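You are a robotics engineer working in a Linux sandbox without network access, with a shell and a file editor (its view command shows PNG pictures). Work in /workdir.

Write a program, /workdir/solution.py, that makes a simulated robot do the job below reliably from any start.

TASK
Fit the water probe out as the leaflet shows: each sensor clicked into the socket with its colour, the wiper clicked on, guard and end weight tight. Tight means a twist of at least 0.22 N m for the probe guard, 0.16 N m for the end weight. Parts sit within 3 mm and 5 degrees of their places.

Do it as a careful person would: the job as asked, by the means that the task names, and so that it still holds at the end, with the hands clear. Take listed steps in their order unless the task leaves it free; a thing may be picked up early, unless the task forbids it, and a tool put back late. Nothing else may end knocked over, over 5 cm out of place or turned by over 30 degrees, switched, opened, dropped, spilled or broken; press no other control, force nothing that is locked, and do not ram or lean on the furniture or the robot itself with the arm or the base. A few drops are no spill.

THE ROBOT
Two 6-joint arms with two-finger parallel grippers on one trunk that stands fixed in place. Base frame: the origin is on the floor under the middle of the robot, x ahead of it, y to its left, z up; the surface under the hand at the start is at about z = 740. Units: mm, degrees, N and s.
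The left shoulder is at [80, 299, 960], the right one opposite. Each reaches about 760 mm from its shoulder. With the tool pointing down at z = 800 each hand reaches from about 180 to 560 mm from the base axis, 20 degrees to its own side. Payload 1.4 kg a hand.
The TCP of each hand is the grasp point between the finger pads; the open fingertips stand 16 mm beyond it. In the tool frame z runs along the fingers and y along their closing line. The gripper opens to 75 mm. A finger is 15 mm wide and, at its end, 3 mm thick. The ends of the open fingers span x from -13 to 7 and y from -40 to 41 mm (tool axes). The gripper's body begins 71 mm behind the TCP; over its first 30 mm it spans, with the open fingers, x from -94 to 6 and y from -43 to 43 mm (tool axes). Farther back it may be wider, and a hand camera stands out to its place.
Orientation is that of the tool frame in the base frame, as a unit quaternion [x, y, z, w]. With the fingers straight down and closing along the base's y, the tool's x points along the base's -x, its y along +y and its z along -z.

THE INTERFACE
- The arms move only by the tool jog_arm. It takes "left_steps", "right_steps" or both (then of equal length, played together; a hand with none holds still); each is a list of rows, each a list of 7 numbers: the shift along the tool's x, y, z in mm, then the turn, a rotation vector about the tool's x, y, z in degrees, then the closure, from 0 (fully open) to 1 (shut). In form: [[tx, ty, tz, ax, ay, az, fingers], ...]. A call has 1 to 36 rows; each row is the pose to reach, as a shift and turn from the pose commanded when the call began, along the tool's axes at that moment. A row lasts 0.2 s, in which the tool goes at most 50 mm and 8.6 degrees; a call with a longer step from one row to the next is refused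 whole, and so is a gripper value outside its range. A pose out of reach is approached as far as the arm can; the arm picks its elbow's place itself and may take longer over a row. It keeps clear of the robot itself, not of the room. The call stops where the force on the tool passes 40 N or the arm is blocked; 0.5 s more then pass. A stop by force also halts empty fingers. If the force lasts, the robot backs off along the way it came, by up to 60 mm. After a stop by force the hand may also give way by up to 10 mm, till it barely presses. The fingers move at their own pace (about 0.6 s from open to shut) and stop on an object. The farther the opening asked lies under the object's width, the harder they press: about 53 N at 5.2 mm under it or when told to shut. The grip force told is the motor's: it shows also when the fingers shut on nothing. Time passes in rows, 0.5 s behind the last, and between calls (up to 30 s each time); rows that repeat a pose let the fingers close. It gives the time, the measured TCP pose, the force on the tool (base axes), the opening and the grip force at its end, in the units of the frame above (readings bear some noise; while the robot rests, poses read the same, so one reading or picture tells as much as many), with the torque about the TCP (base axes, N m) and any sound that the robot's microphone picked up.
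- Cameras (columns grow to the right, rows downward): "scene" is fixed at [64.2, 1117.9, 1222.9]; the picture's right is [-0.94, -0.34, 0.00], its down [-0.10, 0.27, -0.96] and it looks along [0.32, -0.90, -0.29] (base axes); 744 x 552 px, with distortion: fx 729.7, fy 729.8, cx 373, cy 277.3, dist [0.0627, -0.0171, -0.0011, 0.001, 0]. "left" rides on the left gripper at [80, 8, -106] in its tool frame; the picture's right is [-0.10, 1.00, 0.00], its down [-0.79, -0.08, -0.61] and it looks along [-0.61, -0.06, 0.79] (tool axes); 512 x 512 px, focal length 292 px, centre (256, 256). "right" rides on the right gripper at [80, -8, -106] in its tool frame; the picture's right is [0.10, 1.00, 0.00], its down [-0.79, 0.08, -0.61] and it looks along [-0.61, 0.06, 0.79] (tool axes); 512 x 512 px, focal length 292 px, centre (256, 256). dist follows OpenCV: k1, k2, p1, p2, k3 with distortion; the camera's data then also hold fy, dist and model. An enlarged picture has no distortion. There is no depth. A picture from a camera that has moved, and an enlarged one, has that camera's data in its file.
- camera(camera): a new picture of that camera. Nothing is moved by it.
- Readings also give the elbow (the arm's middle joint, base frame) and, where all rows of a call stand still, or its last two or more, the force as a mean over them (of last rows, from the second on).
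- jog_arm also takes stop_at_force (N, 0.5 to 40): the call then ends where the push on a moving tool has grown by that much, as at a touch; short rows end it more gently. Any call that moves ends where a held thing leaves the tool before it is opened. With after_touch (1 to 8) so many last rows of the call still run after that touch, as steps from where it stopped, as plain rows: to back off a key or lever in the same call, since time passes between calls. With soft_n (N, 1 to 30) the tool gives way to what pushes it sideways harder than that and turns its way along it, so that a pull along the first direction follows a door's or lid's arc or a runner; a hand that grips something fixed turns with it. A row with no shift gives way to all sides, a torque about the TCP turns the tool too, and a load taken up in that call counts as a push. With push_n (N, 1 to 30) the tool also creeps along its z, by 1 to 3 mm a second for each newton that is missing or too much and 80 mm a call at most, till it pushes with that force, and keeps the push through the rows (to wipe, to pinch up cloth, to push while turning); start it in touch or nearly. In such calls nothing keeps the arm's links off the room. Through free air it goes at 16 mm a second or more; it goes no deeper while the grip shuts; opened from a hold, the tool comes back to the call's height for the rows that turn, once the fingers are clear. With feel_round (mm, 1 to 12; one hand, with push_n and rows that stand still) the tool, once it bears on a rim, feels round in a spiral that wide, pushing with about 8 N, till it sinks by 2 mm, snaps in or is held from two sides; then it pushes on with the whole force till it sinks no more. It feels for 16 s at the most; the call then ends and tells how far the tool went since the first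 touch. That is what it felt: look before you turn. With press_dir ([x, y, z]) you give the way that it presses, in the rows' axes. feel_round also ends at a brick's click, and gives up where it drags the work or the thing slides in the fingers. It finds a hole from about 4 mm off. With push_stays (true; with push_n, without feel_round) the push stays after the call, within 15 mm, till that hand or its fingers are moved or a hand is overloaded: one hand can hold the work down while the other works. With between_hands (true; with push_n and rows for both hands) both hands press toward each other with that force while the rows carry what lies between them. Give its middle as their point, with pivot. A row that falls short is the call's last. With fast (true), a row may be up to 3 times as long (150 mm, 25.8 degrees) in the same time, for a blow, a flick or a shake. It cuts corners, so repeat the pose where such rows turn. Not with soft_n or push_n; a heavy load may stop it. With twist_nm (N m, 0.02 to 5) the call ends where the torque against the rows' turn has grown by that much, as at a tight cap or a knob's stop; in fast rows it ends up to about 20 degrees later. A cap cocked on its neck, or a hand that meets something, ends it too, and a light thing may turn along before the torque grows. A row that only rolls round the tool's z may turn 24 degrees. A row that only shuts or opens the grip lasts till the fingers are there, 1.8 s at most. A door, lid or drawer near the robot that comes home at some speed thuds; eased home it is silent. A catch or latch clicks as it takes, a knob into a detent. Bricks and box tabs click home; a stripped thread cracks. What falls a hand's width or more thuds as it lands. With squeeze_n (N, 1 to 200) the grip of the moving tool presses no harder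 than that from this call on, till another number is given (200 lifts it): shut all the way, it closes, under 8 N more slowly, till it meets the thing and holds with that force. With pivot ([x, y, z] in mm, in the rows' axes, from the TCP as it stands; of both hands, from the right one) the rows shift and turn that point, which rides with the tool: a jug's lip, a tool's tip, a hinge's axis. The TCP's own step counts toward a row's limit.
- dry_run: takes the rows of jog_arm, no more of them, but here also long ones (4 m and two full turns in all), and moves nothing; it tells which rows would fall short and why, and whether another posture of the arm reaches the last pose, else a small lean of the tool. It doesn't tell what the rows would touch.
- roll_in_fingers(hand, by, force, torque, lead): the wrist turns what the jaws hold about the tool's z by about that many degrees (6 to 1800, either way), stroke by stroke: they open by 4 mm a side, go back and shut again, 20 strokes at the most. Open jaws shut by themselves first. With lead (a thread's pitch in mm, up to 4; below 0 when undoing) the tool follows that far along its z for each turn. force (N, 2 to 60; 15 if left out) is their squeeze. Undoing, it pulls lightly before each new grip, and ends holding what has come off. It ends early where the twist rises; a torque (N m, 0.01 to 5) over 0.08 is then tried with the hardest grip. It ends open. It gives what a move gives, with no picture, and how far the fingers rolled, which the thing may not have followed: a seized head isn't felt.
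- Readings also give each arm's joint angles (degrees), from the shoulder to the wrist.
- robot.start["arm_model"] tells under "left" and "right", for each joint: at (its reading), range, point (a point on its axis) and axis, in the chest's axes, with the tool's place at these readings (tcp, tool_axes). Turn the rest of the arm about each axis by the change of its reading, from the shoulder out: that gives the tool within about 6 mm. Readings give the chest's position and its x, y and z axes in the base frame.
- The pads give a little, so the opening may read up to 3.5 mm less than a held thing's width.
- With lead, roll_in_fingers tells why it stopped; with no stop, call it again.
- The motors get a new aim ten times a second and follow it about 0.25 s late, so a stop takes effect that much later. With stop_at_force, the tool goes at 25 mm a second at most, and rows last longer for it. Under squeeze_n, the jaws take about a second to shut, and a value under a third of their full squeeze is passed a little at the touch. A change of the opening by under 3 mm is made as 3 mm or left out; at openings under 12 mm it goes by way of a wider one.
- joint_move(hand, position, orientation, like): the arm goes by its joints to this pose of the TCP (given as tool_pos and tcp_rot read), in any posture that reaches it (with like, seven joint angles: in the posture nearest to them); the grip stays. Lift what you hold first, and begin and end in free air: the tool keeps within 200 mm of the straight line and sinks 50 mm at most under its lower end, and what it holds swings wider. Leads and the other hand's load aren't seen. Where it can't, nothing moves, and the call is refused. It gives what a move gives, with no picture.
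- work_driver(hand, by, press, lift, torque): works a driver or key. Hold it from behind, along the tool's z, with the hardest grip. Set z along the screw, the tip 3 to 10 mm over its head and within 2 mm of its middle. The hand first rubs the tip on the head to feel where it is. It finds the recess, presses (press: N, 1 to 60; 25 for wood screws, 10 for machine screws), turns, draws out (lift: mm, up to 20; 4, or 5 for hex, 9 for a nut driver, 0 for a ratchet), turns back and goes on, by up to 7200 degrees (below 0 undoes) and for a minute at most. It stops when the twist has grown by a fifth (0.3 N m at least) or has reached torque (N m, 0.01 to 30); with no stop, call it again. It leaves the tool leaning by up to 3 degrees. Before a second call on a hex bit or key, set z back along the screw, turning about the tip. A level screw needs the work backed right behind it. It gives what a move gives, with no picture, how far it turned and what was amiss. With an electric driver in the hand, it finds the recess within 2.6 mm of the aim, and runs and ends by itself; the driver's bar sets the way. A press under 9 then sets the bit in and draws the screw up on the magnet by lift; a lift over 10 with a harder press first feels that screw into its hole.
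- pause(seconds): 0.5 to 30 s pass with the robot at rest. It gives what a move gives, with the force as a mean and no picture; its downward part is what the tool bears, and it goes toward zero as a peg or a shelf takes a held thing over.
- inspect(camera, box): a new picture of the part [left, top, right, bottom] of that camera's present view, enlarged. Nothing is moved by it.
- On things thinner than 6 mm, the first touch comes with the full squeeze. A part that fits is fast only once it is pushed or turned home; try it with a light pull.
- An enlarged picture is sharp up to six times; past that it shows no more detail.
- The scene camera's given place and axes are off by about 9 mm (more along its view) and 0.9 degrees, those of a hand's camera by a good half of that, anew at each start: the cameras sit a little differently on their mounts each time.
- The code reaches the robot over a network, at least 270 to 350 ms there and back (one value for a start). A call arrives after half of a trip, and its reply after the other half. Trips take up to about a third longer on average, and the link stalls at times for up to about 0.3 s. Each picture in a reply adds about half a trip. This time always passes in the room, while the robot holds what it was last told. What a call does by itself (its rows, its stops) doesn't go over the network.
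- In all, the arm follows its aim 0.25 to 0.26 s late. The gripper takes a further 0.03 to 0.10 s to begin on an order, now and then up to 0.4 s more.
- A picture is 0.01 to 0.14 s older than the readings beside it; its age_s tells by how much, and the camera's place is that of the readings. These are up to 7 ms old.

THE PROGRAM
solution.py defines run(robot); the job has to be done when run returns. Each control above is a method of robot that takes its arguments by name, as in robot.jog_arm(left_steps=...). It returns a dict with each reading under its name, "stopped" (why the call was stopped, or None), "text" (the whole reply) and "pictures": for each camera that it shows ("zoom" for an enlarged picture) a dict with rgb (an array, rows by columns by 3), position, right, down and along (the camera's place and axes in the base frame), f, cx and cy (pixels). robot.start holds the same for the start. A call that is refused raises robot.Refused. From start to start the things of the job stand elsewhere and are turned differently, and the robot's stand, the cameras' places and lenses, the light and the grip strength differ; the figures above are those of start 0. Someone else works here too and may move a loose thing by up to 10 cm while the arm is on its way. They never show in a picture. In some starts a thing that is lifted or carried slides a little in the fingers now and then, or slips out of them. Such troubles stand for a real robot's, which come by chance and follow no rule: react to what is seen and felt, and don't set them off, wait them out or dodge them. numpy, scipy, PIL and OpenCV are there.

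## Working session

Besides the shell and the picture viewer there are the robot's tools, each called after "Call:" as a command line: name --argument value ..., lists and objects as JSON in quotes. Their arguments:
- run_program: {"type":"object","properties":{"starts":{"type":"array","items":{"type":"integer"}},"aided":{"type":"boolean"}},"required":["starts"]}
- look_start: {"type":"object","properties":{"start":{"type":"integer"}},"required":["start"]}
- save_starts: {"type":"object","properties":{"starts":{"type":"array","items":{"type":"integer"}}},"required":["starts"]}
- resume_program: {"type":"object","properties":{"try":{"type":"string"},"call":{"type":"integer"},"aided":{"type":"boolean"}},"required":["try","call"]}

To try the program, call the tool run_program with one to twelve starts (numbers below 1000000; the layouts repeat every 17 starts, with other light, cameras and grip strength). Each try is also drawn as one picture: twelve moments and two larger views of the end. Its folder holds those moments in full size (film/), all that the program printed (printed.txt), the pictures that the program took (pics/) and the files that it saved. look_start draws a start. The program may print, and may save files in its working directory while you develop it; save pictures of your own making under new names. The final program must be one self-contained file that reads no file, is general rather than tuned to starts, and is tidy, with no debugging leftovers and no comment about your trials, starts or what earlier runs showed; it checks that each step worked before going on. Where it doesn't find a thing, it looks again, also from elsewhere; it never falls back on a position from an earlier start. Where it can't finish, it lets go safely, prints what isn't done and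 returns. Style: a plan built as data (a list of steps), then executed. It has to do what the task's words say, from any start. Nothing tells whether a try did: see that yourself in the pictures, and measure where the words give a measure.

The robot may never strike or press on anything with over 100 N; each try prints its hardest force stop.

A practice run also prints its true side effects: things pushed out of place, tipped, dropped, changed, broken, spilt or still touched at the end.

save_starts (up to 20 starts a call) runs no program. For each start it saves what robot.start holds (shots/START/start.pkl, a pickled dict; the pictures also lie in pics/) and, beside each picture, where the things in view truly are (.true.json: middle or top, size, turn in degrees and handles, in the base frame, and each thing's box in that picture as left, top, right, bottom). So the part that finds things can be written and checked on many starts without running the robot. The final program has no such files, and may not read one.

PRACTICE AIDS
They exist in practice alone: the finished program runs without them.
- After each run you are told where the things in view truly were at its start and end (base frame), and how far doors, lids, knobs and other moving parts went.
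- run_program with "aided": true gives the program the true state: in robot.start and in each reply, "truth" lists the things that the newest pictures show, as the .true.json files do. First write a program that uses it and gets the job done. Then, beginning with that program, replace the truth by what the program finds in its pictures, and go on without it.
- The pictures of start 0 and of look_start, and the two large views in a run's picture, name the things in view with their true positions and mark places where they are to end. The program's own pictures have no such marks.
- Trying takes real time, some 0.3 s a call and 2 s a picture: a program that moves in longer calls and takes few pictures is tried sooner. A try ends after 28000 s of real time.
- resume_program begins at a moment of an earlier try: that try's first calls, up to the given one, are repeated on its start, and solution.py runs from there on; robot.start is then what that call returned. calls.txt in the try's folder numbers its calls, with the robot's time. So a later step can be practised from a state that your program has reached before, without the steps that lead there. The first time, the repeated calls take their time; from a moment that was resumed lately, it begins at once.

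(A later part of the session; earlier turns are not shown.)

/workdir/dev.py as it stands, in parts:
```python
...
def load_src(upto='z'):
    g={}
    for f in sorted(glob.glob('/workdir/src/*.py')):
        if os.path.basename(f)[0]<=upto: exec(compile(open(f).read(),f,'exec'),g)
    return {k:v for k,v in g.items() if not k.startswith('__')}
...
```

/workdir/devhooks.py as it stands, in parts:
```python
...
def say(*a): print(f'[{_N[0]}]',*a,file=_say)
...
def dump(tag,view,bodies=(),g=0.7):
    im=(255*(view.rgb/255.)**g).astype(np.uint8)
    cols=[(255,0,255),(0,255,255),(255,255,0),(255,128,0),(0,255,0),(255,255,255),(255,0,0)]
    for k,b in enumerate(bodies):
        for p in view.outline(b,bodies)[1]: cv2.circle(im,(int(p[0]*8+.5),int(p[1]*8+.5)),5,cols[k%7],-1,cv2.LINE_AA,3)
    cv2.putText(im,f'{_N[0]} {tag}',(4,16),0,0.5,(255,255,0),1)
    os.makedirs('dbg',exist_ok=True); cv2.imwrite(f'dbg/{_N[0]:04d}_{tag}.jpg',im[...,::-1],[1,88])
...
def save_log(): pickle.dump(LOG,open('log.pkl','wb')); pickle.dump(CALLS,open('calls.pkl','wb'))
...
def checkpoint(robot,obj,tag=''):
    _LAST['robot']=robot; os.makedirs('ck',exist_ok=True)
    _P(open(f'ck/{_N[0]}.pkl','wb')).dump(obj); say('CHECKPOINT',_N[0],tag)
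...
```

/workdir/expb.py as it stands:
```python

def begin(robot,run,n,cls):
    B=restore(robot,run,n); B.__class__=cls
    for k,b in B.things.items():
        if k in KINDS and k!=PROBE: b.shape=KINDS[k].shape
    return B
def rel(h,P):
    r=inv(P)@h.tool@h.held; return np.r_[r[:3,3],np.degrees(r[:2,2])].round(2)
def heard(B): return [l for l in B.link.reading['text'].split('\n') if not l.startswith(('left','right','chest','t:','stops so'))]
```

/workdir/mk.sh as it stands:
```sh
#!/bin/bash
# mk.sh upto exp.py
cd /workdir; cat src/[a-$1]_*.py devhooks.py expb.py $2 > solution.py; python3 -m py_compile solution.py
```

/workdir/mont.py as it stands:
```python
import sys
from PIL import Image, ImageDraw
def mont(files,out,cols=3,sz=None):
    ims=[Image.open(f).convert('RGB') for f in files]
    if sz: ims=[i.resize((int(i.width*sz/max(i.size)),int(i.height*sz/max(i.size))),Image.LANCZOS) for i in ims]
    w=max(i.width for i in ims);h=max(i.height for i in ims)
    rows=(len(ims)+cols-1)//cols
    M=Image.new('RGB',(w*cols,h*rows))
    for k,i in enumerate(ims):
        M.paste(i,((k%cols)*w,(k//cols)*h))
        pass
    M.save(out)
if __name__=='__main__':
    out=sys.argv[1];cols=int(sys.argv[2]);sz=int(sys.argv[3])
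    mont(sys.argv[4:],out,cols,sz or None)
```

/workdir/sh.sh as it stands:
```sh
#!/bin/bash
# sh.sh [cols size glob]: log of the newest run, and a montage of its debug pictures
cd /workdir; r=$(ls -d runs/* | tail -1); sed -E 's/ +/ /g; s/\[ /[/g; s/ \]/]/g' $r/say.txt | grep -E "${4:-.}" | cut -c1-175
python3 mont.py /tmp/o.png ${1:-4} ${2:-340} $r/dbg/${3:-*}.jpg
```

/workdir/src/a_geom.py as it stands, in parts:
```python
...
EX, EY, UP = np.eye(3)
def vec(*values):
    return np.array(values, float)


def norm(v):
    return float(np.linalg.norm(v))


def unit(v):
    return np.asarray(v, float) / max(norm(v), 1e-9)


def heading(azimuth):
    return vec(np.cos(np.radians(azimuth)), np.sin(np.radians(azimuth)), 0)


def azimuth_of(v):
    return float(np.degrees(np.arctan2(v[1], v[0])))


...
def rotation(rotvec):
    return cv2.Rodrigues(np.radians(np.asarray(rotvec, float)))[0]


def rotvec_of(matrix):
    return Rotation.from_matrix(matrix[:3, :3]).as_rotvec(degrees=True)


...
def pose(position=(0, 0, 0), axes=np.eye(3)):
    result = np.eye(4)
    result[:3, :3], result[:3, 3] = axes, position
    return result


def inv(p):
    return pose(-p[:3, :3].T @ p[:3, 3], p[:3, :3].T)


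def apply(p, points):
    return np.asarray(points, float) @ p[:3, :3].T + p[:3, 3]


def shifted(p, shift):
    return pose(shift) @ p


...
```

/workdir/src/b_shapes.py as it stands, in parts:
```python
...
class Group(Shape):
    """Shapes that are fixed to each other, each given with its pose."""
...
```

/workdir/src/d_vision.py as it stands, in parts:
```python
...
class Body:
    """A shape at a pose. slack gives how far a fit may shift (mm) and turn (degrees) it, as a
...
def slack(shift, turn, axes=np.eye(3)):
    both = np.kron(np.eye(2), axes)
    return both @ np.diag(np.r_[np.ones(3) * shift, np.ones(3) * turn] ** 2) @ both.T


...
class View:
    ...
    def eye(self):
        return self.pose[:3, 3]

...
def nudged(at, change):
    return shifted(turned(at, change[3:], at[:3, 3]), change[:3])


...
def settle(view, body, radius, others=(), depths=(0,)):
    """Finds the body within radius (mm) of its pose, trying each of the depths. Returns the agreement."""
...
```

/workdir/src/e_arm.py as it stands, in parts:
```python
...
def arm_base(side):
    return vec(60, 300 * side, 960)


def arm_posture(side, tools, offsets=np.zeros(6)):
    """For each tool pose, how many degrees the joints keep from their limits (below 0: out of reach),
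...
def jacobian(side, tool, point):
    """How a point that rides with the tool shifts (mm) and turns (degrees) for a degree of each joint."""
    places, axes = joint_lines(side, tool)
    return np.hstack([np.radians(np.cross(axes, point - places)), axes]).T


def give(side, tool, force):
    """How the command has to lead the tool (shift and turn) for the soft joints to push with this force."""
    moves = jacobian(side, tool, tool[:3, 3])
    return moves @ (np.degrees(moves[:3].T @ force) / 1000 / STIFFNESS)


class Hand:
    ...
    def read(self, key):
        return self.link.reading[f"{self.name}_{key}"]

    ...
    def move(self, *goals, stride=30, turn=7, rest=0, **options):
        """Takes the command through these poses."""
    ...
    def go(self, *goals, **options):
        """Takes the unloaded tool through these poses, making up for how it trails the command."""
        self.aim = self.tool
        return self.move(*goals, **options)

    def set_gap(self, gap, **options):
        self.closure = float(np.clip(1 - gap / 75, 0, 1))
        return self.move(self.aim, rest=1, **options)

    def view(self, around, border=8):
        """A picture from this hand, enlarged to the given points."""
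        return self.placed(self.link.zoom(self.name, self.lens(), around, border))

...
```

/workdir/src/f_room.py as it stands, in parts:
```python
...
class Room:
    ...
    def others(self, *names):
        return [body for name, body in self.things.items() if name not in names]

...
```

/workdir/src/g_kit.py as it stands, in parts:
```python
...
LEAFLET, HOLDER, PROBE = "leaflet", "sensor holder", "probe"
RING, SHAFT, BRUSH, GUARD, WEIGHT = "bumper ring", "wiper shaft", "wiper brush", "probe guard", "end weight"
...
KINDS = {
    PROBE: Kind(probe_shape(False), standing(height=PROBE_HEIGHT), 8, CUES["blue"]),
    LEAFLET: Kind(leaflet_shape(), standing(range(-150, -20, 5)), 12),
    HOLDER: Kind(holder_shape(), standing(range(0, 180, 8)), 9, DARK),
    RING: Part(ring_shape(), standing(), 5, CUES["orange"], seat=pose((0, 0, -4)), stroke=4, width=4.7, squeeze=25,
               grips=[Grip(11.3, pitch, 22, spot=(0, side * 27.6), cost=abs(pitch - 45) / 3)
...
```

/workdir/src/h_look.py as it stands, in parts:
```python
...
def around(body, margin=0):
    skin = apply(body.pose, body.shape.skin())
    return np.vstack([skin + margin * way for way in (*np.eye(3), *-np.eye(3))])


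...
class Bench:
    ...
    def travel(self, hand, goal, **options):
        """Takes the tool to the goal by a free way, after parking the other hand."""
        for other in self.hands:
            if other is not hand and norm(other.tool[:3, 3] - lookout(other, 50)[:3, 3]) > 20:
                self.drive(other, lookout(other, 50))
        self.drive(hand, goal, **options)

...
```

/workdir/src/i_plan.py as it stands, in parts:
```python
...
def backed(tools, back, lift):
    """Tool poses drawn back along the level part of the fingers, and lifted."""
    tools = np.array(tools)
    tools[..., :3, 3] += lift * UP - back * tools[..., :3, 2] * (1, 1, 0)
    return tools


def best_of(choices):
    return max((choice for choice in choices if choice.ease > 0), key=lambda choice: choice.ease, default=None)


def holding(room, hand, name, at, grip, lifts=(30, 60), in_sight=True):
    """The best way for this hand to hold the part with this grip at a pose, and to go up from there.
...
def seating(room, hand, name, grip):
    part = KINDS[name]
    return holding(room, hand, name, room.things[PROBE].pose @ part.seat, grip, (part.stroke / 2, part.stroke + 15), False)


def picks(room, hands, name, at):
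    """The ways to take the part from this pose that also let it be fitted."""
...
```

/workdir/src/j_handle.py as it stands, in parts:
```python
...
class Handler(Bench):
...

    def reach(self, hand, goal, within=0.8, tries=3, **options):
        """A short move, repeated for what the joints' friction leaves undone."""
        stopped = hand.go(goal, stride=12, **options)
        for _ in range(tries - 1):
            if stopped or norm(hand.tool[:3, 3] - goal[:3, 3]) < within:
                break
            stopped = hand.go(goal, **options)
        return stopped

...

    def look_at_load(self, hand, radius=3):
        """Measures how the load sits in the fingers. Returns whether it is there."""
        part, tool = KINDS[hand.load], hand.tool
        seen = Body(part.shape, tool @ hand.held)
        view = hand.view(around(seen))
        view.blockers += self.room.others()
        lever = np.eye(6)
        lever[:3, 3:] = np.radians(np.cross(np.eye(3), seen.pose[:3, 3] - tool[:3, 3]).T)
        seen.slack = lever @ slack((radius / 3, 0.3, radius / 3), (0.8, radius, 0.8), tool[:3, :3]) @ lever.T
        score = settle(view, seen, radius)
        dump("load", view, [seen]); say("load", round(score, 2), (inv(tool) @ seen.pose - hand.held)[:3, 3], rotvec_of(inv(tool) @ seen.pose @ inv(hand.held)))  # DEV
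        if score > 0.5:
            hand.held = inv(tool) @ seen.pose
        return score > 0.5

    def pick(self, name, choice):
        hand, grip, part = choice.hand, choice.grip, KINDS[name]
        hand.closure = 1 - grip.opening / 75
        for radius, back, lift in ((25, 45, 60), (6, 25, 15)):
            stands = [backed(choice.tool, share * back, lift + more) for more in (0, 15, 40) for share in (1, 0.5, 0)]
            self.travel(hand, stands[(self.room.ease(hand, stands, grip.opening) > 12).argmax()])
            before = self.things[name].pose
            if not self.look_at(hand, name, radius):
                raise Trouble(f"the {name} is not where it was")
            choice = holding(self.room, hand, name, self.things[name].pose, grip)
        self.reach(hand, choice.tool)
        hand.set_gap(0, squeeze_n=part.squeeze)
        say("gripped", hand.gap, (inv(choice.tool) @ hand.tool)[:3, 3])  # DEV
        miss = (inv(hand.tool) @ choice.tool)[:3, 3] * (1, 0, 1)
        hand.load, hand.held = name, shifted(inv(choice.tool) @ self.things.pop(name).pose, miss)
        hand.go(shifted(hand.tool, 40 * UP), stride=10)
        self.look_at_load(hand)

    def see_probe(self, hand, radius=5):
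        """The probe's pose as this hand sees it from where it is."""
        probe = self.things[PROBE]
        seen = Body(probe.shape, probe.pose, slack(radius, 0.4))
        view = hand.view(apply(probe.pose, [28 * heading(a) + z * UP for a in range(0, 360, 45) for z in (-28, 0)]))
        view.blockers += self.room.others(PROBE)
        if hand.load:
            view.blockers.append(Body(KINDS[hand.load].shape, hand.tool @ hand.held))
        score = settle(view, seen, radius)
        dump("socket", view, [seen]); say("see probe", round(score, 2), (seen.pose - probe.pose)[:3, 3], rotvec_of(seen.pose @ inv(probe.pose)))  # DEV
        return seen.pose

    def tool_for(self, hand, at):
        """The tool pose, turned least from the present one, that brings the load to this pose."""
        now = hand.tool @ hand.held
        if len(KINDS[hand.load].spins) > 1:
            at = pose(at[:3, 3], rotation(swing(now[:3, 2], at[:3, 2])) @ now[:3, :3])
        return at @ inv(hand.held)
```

```bash
cd /workdir && ./sh.sh 4 340 '*' '^\[[0-9]*\] (rel|down|push|seen|load|see|CH)|Error|Trouble|File'
```

```text
[114] load 0.99 [-1.09 0.04 0.59] [0.01 -0.88 -0.02]
[116] load 0.97 [0.09 0.14 -0.41] [-0.08 -0.23 0.15]
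[117] see probe 0.93 [0.08 0.76 0.11] [-0.1 -0.02 0.14]
[119] see probe 0.88 [0.62 0.66 0.21] [-0.04 -0.03 0.08]
[119] rel [0.76 0.85 20.16 0.05 0.35]
[120] down [-0.15 1.09 2.09 -0.07 -0.32] [1.5 -0.6 1.]
[120] CHECKPOINT 120 
[121] push 5 [0.23 1. -0.3 -0.15 -0.25] [0.69 0.24 -0. -0.07 -0.32 0.] [-5.9 4.3 8.1] []
[122] push 10 [0.52 1.68 -2.56 -0.46 -0.47] [0.68 -0.06 0. -0.15 -0.25 0.22] [-12.1 7.9 15.3] ['heard: snap']
[124] load 0.98 [-0.63 -0.04 -0.4] [0.08 -1.98 -0.14]
[125] see probe 0.81 [0.77 0.85 0.43] [-0.1 0.28 -0.05]
[125] seen [0.42 0.84 1.1 0.57 1.72]
[127] CHECKPOINT 127 
[137] load 0.99 [-0.74 0.04 0.52] [-0.04 -0.74 0.02]
[139] load 0.92 [0.02 0.02 0.02] [-0.06 -0.05 0.02]
[140] see probe 0.91 [-1.24 0.45 -0.36] [0.09 -0.02 -0.]
[142] see probe 0.86 [-0.51 0.17 0.27] [0.01 0. -0.02]
[142] rel [0.88 0.58 19.68 -0.24 -0.16]
[143] down [0.49 -0.13 2.87 0.17 -0.01] [0.1 -1.2 1.]
[143] CHECKPOINT 143 
[144] push 5 [-0.25 0.61 0.2 0.23 0.11] [-0.14 -0.69 -0. 0.17 -0.01 -0.] [-3.4 2.6 4.2] []
[145] push 10 [0.45 0.21 -1.34 -0.49 0.2] [0.75 -0.09 0. 0.23 0.11 0.41] [-3.3 0.1 13.2] []
[146] push 15 [0.83 -0.64 -3.96 -0.7 0.24] [0.46 0.12 0. -0.49 0.2 0.34] [-7.8 2.7 18.8] ['heard: snap']
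[148] load 0.99 [-0.96 -0.21 1.19] [0.12 -0.83 -0.21]
[149] see probe 0.76 [-0.22 0.92 0.88] [-0.08 0.03 0.]
[149] seen [0.04 -0.74 -0.28 -0.06 0.84]
[151] CHECKPOINT 151 
[161] load 1.0 [0.4 -0.18 0.32] [0.06 0.28 -0.08]
[163] load 0.98 [0.03 -0.05 0.08] [0.02 0.06 -0.02]
[164] see probe 0.0 [0. 0. 0.] [0. 0. 0.]
[166] see probe 0.89 [-0.47 0.02 1.27] [-0.05 -0.07 -0.1]
[166] rel [-1.68 -0.53 16.32 -0.06 -0.16]
[168] see probe 0.82 [-0.06 1.37 0.99] [0.06 -0.04 -0.05]
[168] rel [-0.46 0.95 16.61 -0.06 -0.25]
[169] down [-0.74 0.02 2.74 -0.03 0.11] [2. -2. -0.4]
[169] CHECKPOINT 169 
[170] push 5 [-0.36 -0.57 -0.38 -0.14 -0.13] [0.22 0.79 -0. -0.03 0.11 0.] [-5.3 3.5 2.] []
[171] push 10 [-1.43 -4.7 -1.86 0.01 0.86] [-0.8 0.58 0. -0.14 -0.13 0.33] [1.2 -2. 10.5] []
[172] push 15 [-0.75 -5.9 -3.7 -0.02 0.75] [-3.22 1.39 0. 0.01 0.86 0.51] [-1.7 0.3 15.6] []
[173] push 20 [-1.7 -4.42 -5.35 -0.22 0.48] [-4.62 0.78 0. -0.01 0.75 0.25] [-6.4 5.4 18.3] []
[174] push 25 [0.07 -5.22 -9.06 -0.25 0.48] [-3.59 2.09 0. -0.22 0.48 0.17] [-6.5 4.4 22.9] []
[175] push 30 [-0.13 -1.49 -15.02 -0.57 -0.] [-4.41 0.38 0. -0.25 0.48 -0.08] [-5.5 3.1 25.5] []
[176] push 35 [0.14 -2.02 -18.41 -0.51 0.01] [-1.5 1.1 0. -0.57 0. 0.16] [-6.1 3.3 30.2] []
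[177] push 40 [1.6 2.87 -23.37 -0.86 -0.86] [-2.02 0.7 0. -0.51 0.01 0.31] [-10.3 7.5 35.2] ['heard: snap']
[179] load 0.88 [3.84 1.64 -3.02] [-0.54 1.71 0.85]
[180] see probe 0.71 [-2.07 -0.92 3.84] [-0.13 -0.02 -0.22]
[180] seen [-0.86 1.73 -6.98 0.86 -1.02]
[182] CHECKPOINT 182 
```

```bash
cd /workdir && cat > t_stiff.py <<'E'
from dev import *
G=load_src('h'); globals().update(G)
def q(tool,side):
    sh,el,jo,wr=(p[0] for p in arm_posture(side,tool)[1]); out=unit((wr-arm_base(side))*(1,1,0))
    a=[np.degrees(np.arctan2(v@out,v[2])) for v in (el-sh,jo-el,wr-jo)]
    return vec(a[0],a[1]-a[0],a[2]-a[1])
D=[];T=[]
for c in pickle.load(open('runs/020_start17/calls.pkl','rb')):
        if c['control']!='jog_arm' or c['n'] not in (121,122,123,144,145,146,147,*range(170,179)): continue
        k,n=0,'left'
        rows=c['args'].get(n+'_steps')
        r=c['reply']; aim=c['aims'][k]@pose(rows[-1][:3],rotation(rows[-1][3:6]))
        tool=pose(r[n+'_tool_pos'],Rotation.from_quat(r[n+'_tcp_rot']).as_matrix())
        J=jacobian(1-2*k,tool,tool[:3,3])
        dq=q(aim,1)-q(tool,1)
        tau=np.degrees(J[:3].T@vec(*r[n+'_wrist_force']))/1000+J[3:].T@vec(*r[n+'_wrist_torque'])
        D.append(dq);T.append(tau[1:4]); print(c['n'],dq,tau[1:4],r[n+'_wrist_force'],r[n+'_wrist_torque'],(aim-tool)[:3,3])
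D=np.array(D);T=np.array(T);print(len(D))
for j in range(3):
    a,b=np.polyfit(D[:,j],T[:,j],1); print(j,'Nm/deg',round(a,3),'Nm/rad',round(np.degrees(a),1),round(b,3),'corr',round(np.corrcoef(D[:,j],T[:,j])[0,1],2))
print(give(1,tool,-20*UP))
E
python3 t_stiff.py;  python3 mont.py /tmp/o.png 4 340 runs/020_start17/dbg/01{22,24,25,48,63,68,79,80}*.jpg 2>/dev/null || python3 mont.py /tmp/o.png 4 340 runs/020_start17/dbg/01{24,25,48,63,66,68,79,80}*.jpg
```

```text
121 [0.46 0.16 0.54] [-3.62 -0.88  0.47] [-5.9, 4.3, 8.1] [0.04, 0.13, 0.06] [-2.97  1.1  -6.46]
122 [0.76 0.85 0.3 ] [-7.57 -2.24  0.26] [-12.1, 7.9, 15.3] [-0.37, -0.41, -0.08] [ -5.54   2.42 -13.12]
123 [-0.2   0.26 -0.54] [-0.43  1.53  1.28] [-6.9, 3.7, 1.5] [0.04, -0.1, 0.09] [ 0.53 -0.6   1.39]
144 [ 0.75 -0.61  1.41] [-1.83 -0.3   0.39] [-3.4, 2.6, 4.2] [0.05, -0.01, 0.02] [-2.81  0.01 -5.94]
145 [ 1.16 -0.33  1.85] [-6.13 -3.74 -0.76] [-3.3, 0.1, 13.2] [0.06, 0.27, -0.02] [ -6.29  -0.01 -13.06]
146 [ 1.46 -0.11  2.48] [-9.21 -4.88 -0.96] [-7.8, 2.7, 18.8] [-0.19, -0.29, -0.02] [-10.45  -0.22 -19.1 ]
147 [ 0.03 -0.69  0.63] [2.16 2.52 1.09] [-3.3, 2.8, -4.6] [0.02, -0.43, -0.03] [ 1.26 -0.4   2.43]
170 [0.22 0.37 0.51] [-0.9   0.74  1.17] [-5.3, 3.5, 2.0] [-0.02, 0.0, 0.02] [-3.94 -0.07 -5.46]
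171 [ 0.93 -0.19  2.55] [-5.25 -3.98 -1.3 ] [1.2, -2.0, 10.5] [0.13, 0.18, -0.09] [ -9.88   0.75 -12.42]
172 [1.19 0.24 3.45] [-7.95 -5.06 -1.16] [-1.7, 0.3, 15.6] [-0.02, 0.1, -0.09] [-16.26   0.64 -19.15]
173 [1.28 1.17 3.62] [-9.31 -4.55 -0.08] [-6.4, 5.4, 18.3] [-0.14, -0.01, -0.06] [-21.08   2.08 -26.09]
174 [1.55 1.31 4.54] [-11.74  -6.32  -0.72] [-6.5, 4.4, 22.9] [-0.07, -0.16, 0.0] [-27.11   1.29 -30.96]
175 [1.79 1.25 5.1 ] [-12.98  -7.44  -1.19] [-5.5, 3.1, 25.5] [-0.04, -0.1, -0.05] [-29.92   1.88 -33.62]
176 [2.16 1.44 5.65] [-15.36  -8.91  -1.53] [-6.1, 3.3, 30.2] [-0.06, -0.09, -0.01] [-34.39   1.8  -38.8 ]
177 [2.57 1.63 5.23] [-17.63  -9.13  -0.71] [-10.3, 7.5, 35.2] [-0.15, -0.16, 0.0] [-35.26   0.98 -42.46]
178 [-1.2  -0.59  4.37] [ 7.92  2.12 -1.53] [13.8, -7.5, -15.9] [0.46, -0.15, -0.02] [-12.18   5.33   6.73]
16
0 Nm/deg -6.935 Nm/rad -397.4 0.227 corr -0.97
1 Nm/deg -3.631 Nm/rad -208.1 -1.759 corr -0.75
2 Nm/deg -0.405 Nm/rad -23.2 0.725 corr -0.83
[-12.63  -0.54 -34.24   1.15   5.25  -1.82]
```

View /tmp/o.png

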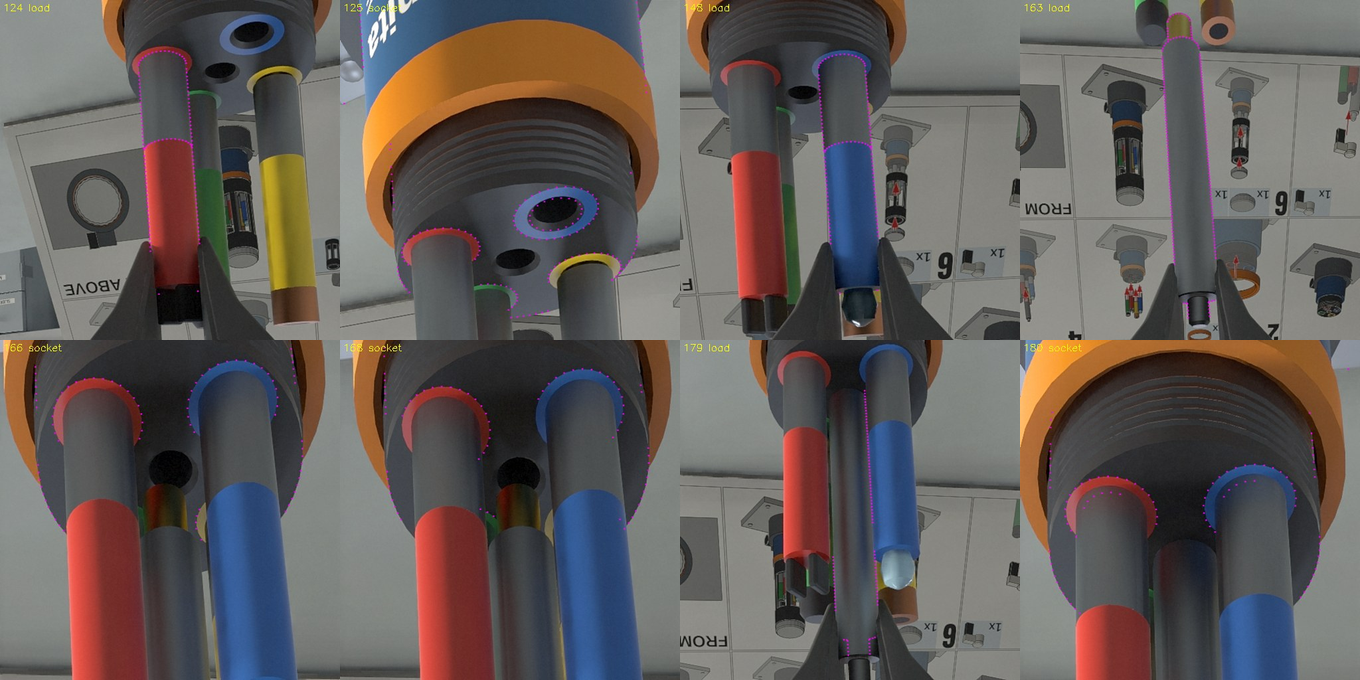

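```bash
cd /workdir && sed -i 's/STIFFNESS = .*/STIFFNESS = vec(6, 6.9, 6, 0.35, 0.25, 0.16)/' src/e_arm.py && cat > exp11.py <<'E'
def push(B,h,P,top=40):
        line=h.tool; h.aim=h.tool
        for f in range(4,top+1,4):
            miss=np.r_[(line[:3,3]-h.tool[:3,3])*(1,1,0),rotvec_of(line@inv(h.tool))]
            st=h.move(nudged(h.aim,give(h.side,line,-4*UP)),stride=2,turn=1); say('push',f,rel(h,P),miss,h.force,h.read('wrist_torque'),heard(B))
            if st or heard(B): break
        h.view(around(Body(KINDS[h.load].shape,h.tool@h.held))); B.look_at_load(h,6)
        h.move(nudged(h.aim,give(h.side,line,f*UP)),stride=4); say('back',rel(h,P),h.force)
        B.look_at_load(h,6)
def run(robot):
    B=begin(robot,'020_start17',169,Handler)
    try:
        h=B.hands[0]; n=SHAFT; part=KINDS[n]; P=B.things[PROBE].pose@part.seat
        h.go(shifted(h.tool,-2*UP))
        push(B,h,P)
        h.aim=h.tool; h.set_gap(22); h.go(backed(h.tool,10,30)); 
        B.things[n]=Body(part.shape,B.things[PROBE].pose@part.seat); h.load=None
        checkpoint(robot,B)
        n='yellow sensor'; part=KINDS[n]; P=B.things[PROBE].pose@part.seat
        c=best_of(holding(B.room,x,n,P,g) for x in B.hands for g in part.grips); h=c.hand; say('regrip',h.name,c.ease,azimuth_of(c.tool[:3,2]))
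        h.closure=1-22/75; B.travel(h,backed(c.tool,20,25)); P=B.see_probe(h)@part.seat; B.things[n].pose=P
        c=holding(B.room,h,n,P,c.grip); B.reach(h,c.tool); h.set_gap(0); h.load=n; h.held=inv(h.tool)@B.things.pop(n).pose
        B.look_at_load(h)
        push(B,h,P)
        h.aim=h.tool; h.set_gap(22); h.go(backed(h.tool,10,30)); 
        B.things[n]=Body(part.shape,B.things[PROBE].pose@part.seat); h.load=None
        checkpoint(robot,B)
    except Exception: say(traceback.format_exc())
    save_log()
E
./mk.sh j exp11.py
```

```text
(no output)
```

Call:
resume_program --try "020_start17" --call 169 --aided true

```text
start 17: the program ran to its end; ended at 275 s after 17 calls; force stops 0; side effects: none; picture: runs/021_start17/film.png
truly, at the start (base frame, mm): bumper ring middle [564.0, 150.0, 745.0], turned 98.0 degrees; green oxygen sensor middle [425.0, 318.0, 783.0], turned -117.0 degrees; blue acidity sensor middle [409.0, 286.0, 783.0], turned -117.0 degrees; yellow turbidity sensor middle [392.0, 254.0, 783.0], turned -117.0 degrees; red conductivity sensor middle [376.0, 222.0, 783.0], turned -117.0 degrees; wiper shaft middle [360.0, 190.0, 795.0], turned -117.0 degrees; wiper brush middle [338.0, 148.0, 780.0], turned -117.0 degrees; probe guard middle [498.0, -343.0, 769.0], turned -101.0 degrees; end weight middle [432.0, -19.0, 750.0], turned 49.0 degrees; sensor holder middle [382.0, 234.0, 765.0], turned -117.0 degrees; funnel lid middle [535.0, 505.0, 753.0], turned -90.0 degrees; silicone bung middle [470.0, 565.0, 753.0], turned -90.0 degrees
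truly, at the end (base frame, mm): bumper ring middle [510.0, 10.0, 830.0], turned 94.0 degrees; green oxygen sensor middle [522.0, -2.0, 877.0], turned 119.0 degrees; blue acidity sensor middle [498.0, 22.0, 877.0], turned -72.0 degrees; yellow turbidity sensor middle [522.0, 22.0, 878.0], turned 111.0 degrees; red conductivity sensor middle [498.0, -2.0, 877.0], turned -71.0 degrees; wiper shaft middle [360.0, 183.0, 794.0], turned -133.0 degrees; wiper brush middle [338.0, 148.0, 780.0], turned -117.0 degrees; probe guard middle [498.0, -343.0, 769.0], turned -101.0 degrees; end weight middle [432.0, -19.0, 750.0], turned 49.0 degrees; probe leaflet middle [806.0, -15.0, 873.0], turned -101.0 degrees; sensor holder middle [382.0, 235.0, 765.0], turned -117.0 degrees
```

```bash
cd /workdir && ./sh.sh 4 340 '*' '^\[[0-9]*\] (rel|down|push|seen|load|see|CH|back|regr)|Error|Trouble|File'
```

```text
[171] push 4 [2.05 6.78 -3.97 -0.66 -1.08] [0. 0. 0. 0. 0. 0.] [-3. 2.4 -1.5] [0.01, -0.06, -0.01] []
[172] push 8 [5.21 13.35 -11.53 -1.42 -2.63] [4.38 -2.7 0. -0.57 -1.35 0.28] [-5.2 4.7 -1.4] [-0.04, -0.05, 0.02] []
[173] push 12 [6.3 19.24 -16.02 -1.66 -3.73] [8.26 -4.6 0. -1.32 -2.91 0.73] [-1.7 1.6 0.5] [-0.01, 0.0, 0.0] []
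[174] push 16 [7. 25.79 -21.85 -1.86 -5.16] [12.27 -5.3 0. -1.55 -4.01 0.77] [-2.7 2.3 -1.7] [-0.03, -0.01, 0.01] []
[175] push 20 [7.62 31.64 -26.15 -2.24 -6.34] [16.37 -5.7 0. -1.73 -5.45 1.32] [0.7 -1. 2.8] [0.04, -0.03, -0.01] []
[176] push 24 [8.16 38.61 -33.57 -2.52 -7.77] [20.18 -5.7 0. -2.09 -6.65 1.67] [-2.6 2. -0.1] [0.02, -0.06, -0.02] []
[177] push 28 [13.73 50.21 -41. -3.63 -10.08] [24.68 -5.8 0. -2.33 -8.1 2.08] [2.2 -2.3 1.6] [-0.13, -0.04, -0.01] []
[178] push 32 [21.92 60.13 -46.96 -5.51 -12.] [32.27 -9.51 0. -3.39 -10.48 2.41] [5.3 -4.2 1.4] [0.04, 0.07, -0.01] []
[179] push 36 [26.18 67.97 -54.41 -6.02 -13.59] [38.86 -14.52 0. -5.22 -12.5 2.83] [0.9 -1.5 0.6] [0.03, 0.06, 0.0] []
[180] push 40 [28.69 75.83 -59.82 -6.75 -15.23] [43.94 -17.93 0. -5.71 -14.15 2.89] [-8.3 7.4 -1.8] [-0.06, -0.08, 0.04] []
[182] load 0.21 [-1.58 2.38 -1.46] [0.21 0.49 -0.13]
[183] back [-0.79 -1.18 1.48 -0.33 0.53] [4. -2.6 1.1]
[184] load 0.76 [0.89 0.89 -1.26] [0.38 0.03 -0.3]
[186] CHECKPOINT 186 
 File "solution.py", line 1411, in run
AttributeError: 'NoneType' object has no attribute 'hand'
```

```bash
cd /workdir && python3 - <<'E'
p='src/j_handle.py'; s=open(p).read()
a=s.index("    def look_at_load"); b=s.index("    def pick(")
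s=s[:a]+'''    def look_at_load(self, hand, radius=3, view=None):
        """Measures how the load sits in the fingers. Returns whether it is there."""
        part, tool = KINDS[hand.load], hand.tool
        seen = Body(part.shape, tool @ hand.held)
        if view is None:
            view = hand.view(around(seen))
            view.blockers += self.room.others()
        lever = np.eye(6)
        lever[:3, 3:] = np.radians(np.cross(np.eye(3), seen.pose[:3, 3] - tool[:3, 3]).T)
        seen.slack = lever @ slack((radius / 3, 0.3, radius / 3), (0.8, radius, 0.8), tool[:3, :3]) @ lever.T
        score = settle(view, seen, radius)
        dump("load", view, [seen]); say("load", round(score, 2), (inv(tool) @ seen.pose - hand.held)[:3, 3], rotvec_of(inv(tool) @ seen.pose @ inv(hand.held)))  # DEV
        if score > 0.5:
            hand.held = inv(tool) @ seen.pose
        return score > 0.5

'''+s[b:]
a=s.index("    def see_probe"); b=s.index("    def tool_for(")
s=s[:a]+'''    def see_probe(self, hand, radius=5):
        """Measures the probe with what is on it, and the load, as this hand sees them from where it is."""
        probe, load = self.things[PROBE], [Body(KINDS[hand.load].shape, hand.tool @ hand.held)] if hand.load else []
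        whole = Group((probe.shape, pose()), *((KINDS[name].shape, KINDS[name].seat) for name in self.fitted))
        seen = Body(whole, probe.pose, slack(radius, 0.4))
        top = max([0] + [KINDS[name].seat[2, 3] + 2 * KINDS[name].middle[2] for name in self.fitted])
        face = [28 * heading(azimuth) + z * UP for azimuth in range(0, 360, 45) for z in (-25, top)]
        view = hand.view(np.vstack([apply(probe.pose, face), *(around(body) for body in load)]))
        view.blockers += self.room.others(PROBE, *self.fitted)
        score = settle(view, seen, radius, load)
        dump("socket", view, [seen, *load]); say("see probe", round(score, 2), (seen.pose - probe.pose)[:3, 3], rotvec_of(seen.pose @ inv(probe.pose)))  # DEV
        if load:
            view.blockers.append(seen)
            self.look_at_load(hand, view=view)
        return seen.pose

'''+s[b:]
s=s.replace('''    def reach(self''','''    fitted = ()

    def reach(self''')
open(p,'w').write(s)
E
cat > exp12.py <<'E'
def push(B,h,P,top=40):
        line=h.tool; h.aim=h.tool
        for f in range(4,top+1,4):
            miss=np.r_[(line[:3,3]-h.tool[:3,3])*(1,1,0),rotvec_of(line@inv(h.tool))]
            st=h.move(nudged(h.aim,give(h.side,line,-4*UP)),stride=2,turn=1); say('push',f,rel(h,P),miss,h.force,h.read('wrist_torque'),heard(B))
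            if st or heard(B) or norm(miss[:3])>7: break
        B.look_at_load(h,6)
        h.move(nudged(h.aim,give(h.side,line,f*UP)),stride=4); say('back',rel(h,P),h.force)
        say('seen',rel(h,B.see_probe(h)@KINDS[h.load].seat))
def done(B,h):
    n=h.load; B.things[n]=Body(KINDS[n].shape,B.things[PROBE].pose@KINDS[n].seat); h.load=None; B.fitted+=(n,)
def run(robot):
    B=begin(robot,'016_start17',53,Handler); B.fitted=(RING,)
    try:
      for k,n in enumerate((SHAFT,BRUSH)):
        c=best_of(picks(B.room,B.hands,n,B.things[n].pose)); h=c.hand; part=KINDS[n]
        B.pick(n,c)
        s=seating(B.room,h,n,c.grip); say('seating',h.name,azimuth_of(s.tool[:3,2]),part.grips.index(c.grip))
        B.travel(h,shifted(s.tool,(part.stroke+25)*UP))
        P=B.see_probe(h)@part.seat
        for z in (7,5,4,4):
            h.go(B.tool_for(h,P@pose((0,0,part.stroke+z))))
            P=B.see_probe(h)@part.seat; e=rel(h,P); say('rel',e)
            if norm(e[:2])<1.2: break
        h.go(B.tool_for(h,P@pose((0,0,1))),stride=2); say('down',rel(h,P),h.force)
        say('seen',rel(h,B.see_probe(h)@part.seat))
        push(B,h,P)
        h.aim=h.tool; h.set_gap(c.grip.opening); h.go(backed(h.tool,10,30)); done(B,h)
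        B.see_probe(h)
        checkpoint(robot,B)
    except Exception: say(traceback.format_exc())
    save_log()
E
./mk.sh j exp12.py
```

```text
(no output)
```

Call:
resume_program --try "016_start17" --call 53 --aided true

```text
start 17: the program ran to its end; ended at 172 s after 57 calls; force stops 0; side effects: none; picture: runs/022_start17/film.png
truly, at the start (base frame, mm): bumper ring middle [564.0, 150.0, 745.0], turned 98.0 degrees; green oxygen sensor middle [425.0, 318.0, 783.0], turned -117.0 degrees; blue acidity sensor middle [409.0, 286.0, 783.0], turned -117.0 degrees; yellow turbidity sensor middle [392.0, 254.0, 783.0], turned -117.0 degrees; red conductivity sensor middle [376.0, 222.0, 783.0], turned -117.0 degrees; wiper shaft middle [360.0, 190.0, 795.0], turned -117.0 degrees; wiper brush middle [338.0, 148.0, 780.0], turned -117.0 degrees; probe guard middle [498.0, -343.0, 769.0], turned -101.0 degrees; end weight middle [432.0, -19.0, 750.0], turned 49.0 degrees; sensor holder middle [382.0, 234.0, 765.0], turned -117.0 degrees; funnel lid middle [535.0, 505.0, 753.0], turned -90.0 degrees; silicone bung middle [470.0, 565.0, 753.0], turned -90.0 degrees
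truly, at the end (base frame, mm): bumper ring middle [510.0, 10.0, 830.0], turned 94.0 degrees; green oxygen sensor middle [425.0, 318.0, 783.0], turned -117.0 degrees; blue acidity sensor middle [409.0, 286.0, 783.0], turned -117.0 degrees; yellow turbidity sensor middle [393.0, 254.0, 783.0], turned -117.0 degrees; red conductivity sensor middle [376.0, 222.0, 783.0], turned -117.0 degrees; wiper shaft middle [510.0, 10.0, 889.0], turned -137.0 degrees; wiper brush middle [510.0, 3.0, 931.0], turned -93.0 degrees; probe guard middle [498.0, -343.0, 769.0], turned -101.0 degrees; end weight middle [432.0, -19.0, 750.0], turned 49.0 degrees; probe leaflet middle [806.0, -15.0, 873.0], turned -101.0 degrees; sensor holder middle [383.0, 234.0, 765.0], turned -117.0 degrees
```

```bash
cd /workdir && ./sh.sh 5 300 '*' '^\[[0-9]*\] (rel|down|push|seen|load|se|CH|back|regr|look|grip)|Error|Trouble|File'
```

```text
[56] look wiper shaft 0.88 [368.1 191.95 739.11] [8.1 1.95 -4.89] [-0.33 0.43 0.01]
[58] look wiper shaft 0.95 [367.37 189.99 744.72] [-0.72 -1.97 5.6] [0.29 -0.05 -0.01]
[62] gripped 10.4 [2.69 -1. 0.87]
[64] load 0.99 [-0.98 0.09 -1.46] [0.03 0.19 0.09]
[64] seating right 29.771170408007336 0
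[66] see probe 0.68 [-0.52 1.03 0.92] [0.01 -0.12 0.11]
[66] load 0.96 [-0.07 0.08 0.07] [0.03 -0.11 0.07]
[68] see probe 0.59 [0.2 0.91 0.79] [0.07 -0.05 0.13]
[68] load 0.95 [0.04 0.05 -0.09] [-0.02 -0. 0.04]
[68] rel [-0.59 1.48 20.53 -0.07 -0.14]
[70] see probe 0.57 [0.46 0.59 0.61] [-0.04 -0.01 0.05]
[70] load 0.97 [-0.09 0.07 0.13] [-0.02 -0.25 0.06]
[70] rel [0.15 0.65 15.48 -0.21 0.01]
[71] down [1.37 -2.27 2.78 -0.49 0.42] [0.2 -0.3 1.7]
[72] see probe 0.51 [0.33 0.34 0.16] [0.05 0.02 -0.]
[72] load 0.96 [1.28 -0.09 -1.6] [0.01 1.07 -0.02]
[72] seen [0.52 -0.67 3.33 0.16 -0.47]
[73] push 4 [0.07 -0.19 -0.23 0.47 -0.45] [0. 0. 0. 0. 0. 0.] [0.9 1.4 3.2] [0.05, 0.01, -0.01] []
[74] push 8 [-1.06 -0.31 -1.45 0.62 -0.57] [0.4 -0.41 0. 0.4 0.04 -0.35] [0.3 0.3 6.7] [-0.02, -0.02, 0.03] []
[75] push 12 [-0.22 -0.52 -2.75 0.66 -0.56] [0.1 0.49 0. 0.55 -0.08 -0.29] [0.8 0.4 11.5] [-0.1, 0.14, 0.03] []
[76] push 16 [-0.78 -0.51 -4.38 0.88 -0.76] [-0.1 -0.41 0. 0.59 -0.06 -0.39] [-1.1 0.5 13.9] [-0.07, 0.08, 0.02] []
[77] push 20 [-3.13 1.87 -7.59 1.37 -1.53] [-0.41 -0.22 0. 0.81 -0.27 -0.2] [-6.4 -4.6 19.4] [0.31, -0.32, -0.05] ['heard: snap']
[78] load 0.98 [1.07 0.05 -1.99] [-0. 1.28 0.03]
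[79] back [-1.11 1.88 0.27 1.17 -1.86] [-1.5 -1.9 -3.3]
[80] see probe 0.5 [0.59 0.72 1.25] [0.07 -0.09 -0.01]
[80] load 0.94 [-0.98 -0.04 1.32] [-0.02 -0.95 -0.06]
[80] seen [-0.49 0.58 -0.53 0.84 -1.1]
[83] see probe 0.73 [0.28 0.9 0.32] [0.06 -0. 0.15]
[83] CHECKPOINT 83 
[85] look wiper brush 0.86 [349.74 152.56 767.3] [11.74 4.56 1.3] [-0.73 -1.09 0.42]
[87] look wiper brush 0.79 [349.24 152.35 768.31] [-0.5 -0.21 1.01] [-0.14 1.33 -0.33]
[91] gripped 12.9 [1.04 0.75 0.52]
[93] load 0.71 [-0.8 0.54 0.56] [0.49 -2.32 0.11]
[93] seating right 89.77117040800731 11
[95] see probe 0.83 [0.15 1.99 -0.58] [0.02 -0.34 -0.]
[95] load 0.68 [-0.6 0.23 1.2] [-0.16 -2. -0.17]
[97] see probe 0.77 [-0.21 1.98 0.04] [0.05 -0.26 0.2]
[97] load 0.71 [0.11 -0.04 -0.42] [0.11 1.05 0.47]
[97] rel [0.12 -0.79 15.19 -0.85 0.22]
[98] down [-1.12 -0.56 3.3 0.39 -0.2] [9.5 1.2 4.3]
[99] see probe 0.74 [0.12 2.27 0.43] [0.3 -0.35 0.15]
[99] load 0.7 [-0.24 0.04 0.35] [0.06 -0.11 -0.04]
[99] seen [-1.57 -0.83 2.89 0.25 -0.17]
[100] push 4 [-0.99 -0.76 1.52 0.21 0.02] [0. 0. 0. 0. 0. 0.] [-4.4 -1.1 1.8] [0.09, 0.0, -0.02] []
[101] push 8 [-0.76 -0.41 -0.14 -0.22 0.17] [0. 0.41 0. 0.3 -0.29 0.03] [-4. -1.2 5.] [0.11, -0.02, 0.0] []
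[102] push 12 [-0. -0.49 -1.44 -0.15 0.6] [-0.41 0.42 0. 0.73 -0.43 0.14] [-8.9 -3.2 8.8] [0.08, -0.11, -0.05] []
[103] push 16 [0.1 -0.79 -2.65 -0.15 0.82] [-0.5 1.22 0. 0.65 -0.87 0.46] [-5.2 -1.4 11.3] [0.11, -0.09, -0.04] []
[104] push 20 [-0.05 -1.34 -4.59 -0.26 1.29] [-0.3 1.32 0. 0.65 -1.09 0.53] [-0.2 -2.3 18.6] [0.17, -0.16, -0.02] ['heard: snap']
[105] load 0.7 [-0.38 -0.14 0.59] [0.33 0.42 -0.14]
[106] back [-1.53 -0.47 1.89 -0.14 -0.22] [10.6 1.6 1.7]
[107] see probe 0.74 [0.24 1.24 1.54] [0.18 -0.37 0.01]
[107] load 0.68 [-0.53 0.28 0.46] [-0.19 -1.01 -0.32]
[107] seen [-3.09 -1.09 0.55 0.74 -0.25]
[110] see probe 0.75 [1.15 -0.37 1.07] [-0.28 -0.33 0.06]
[110] CHECKPOINT 110 
```

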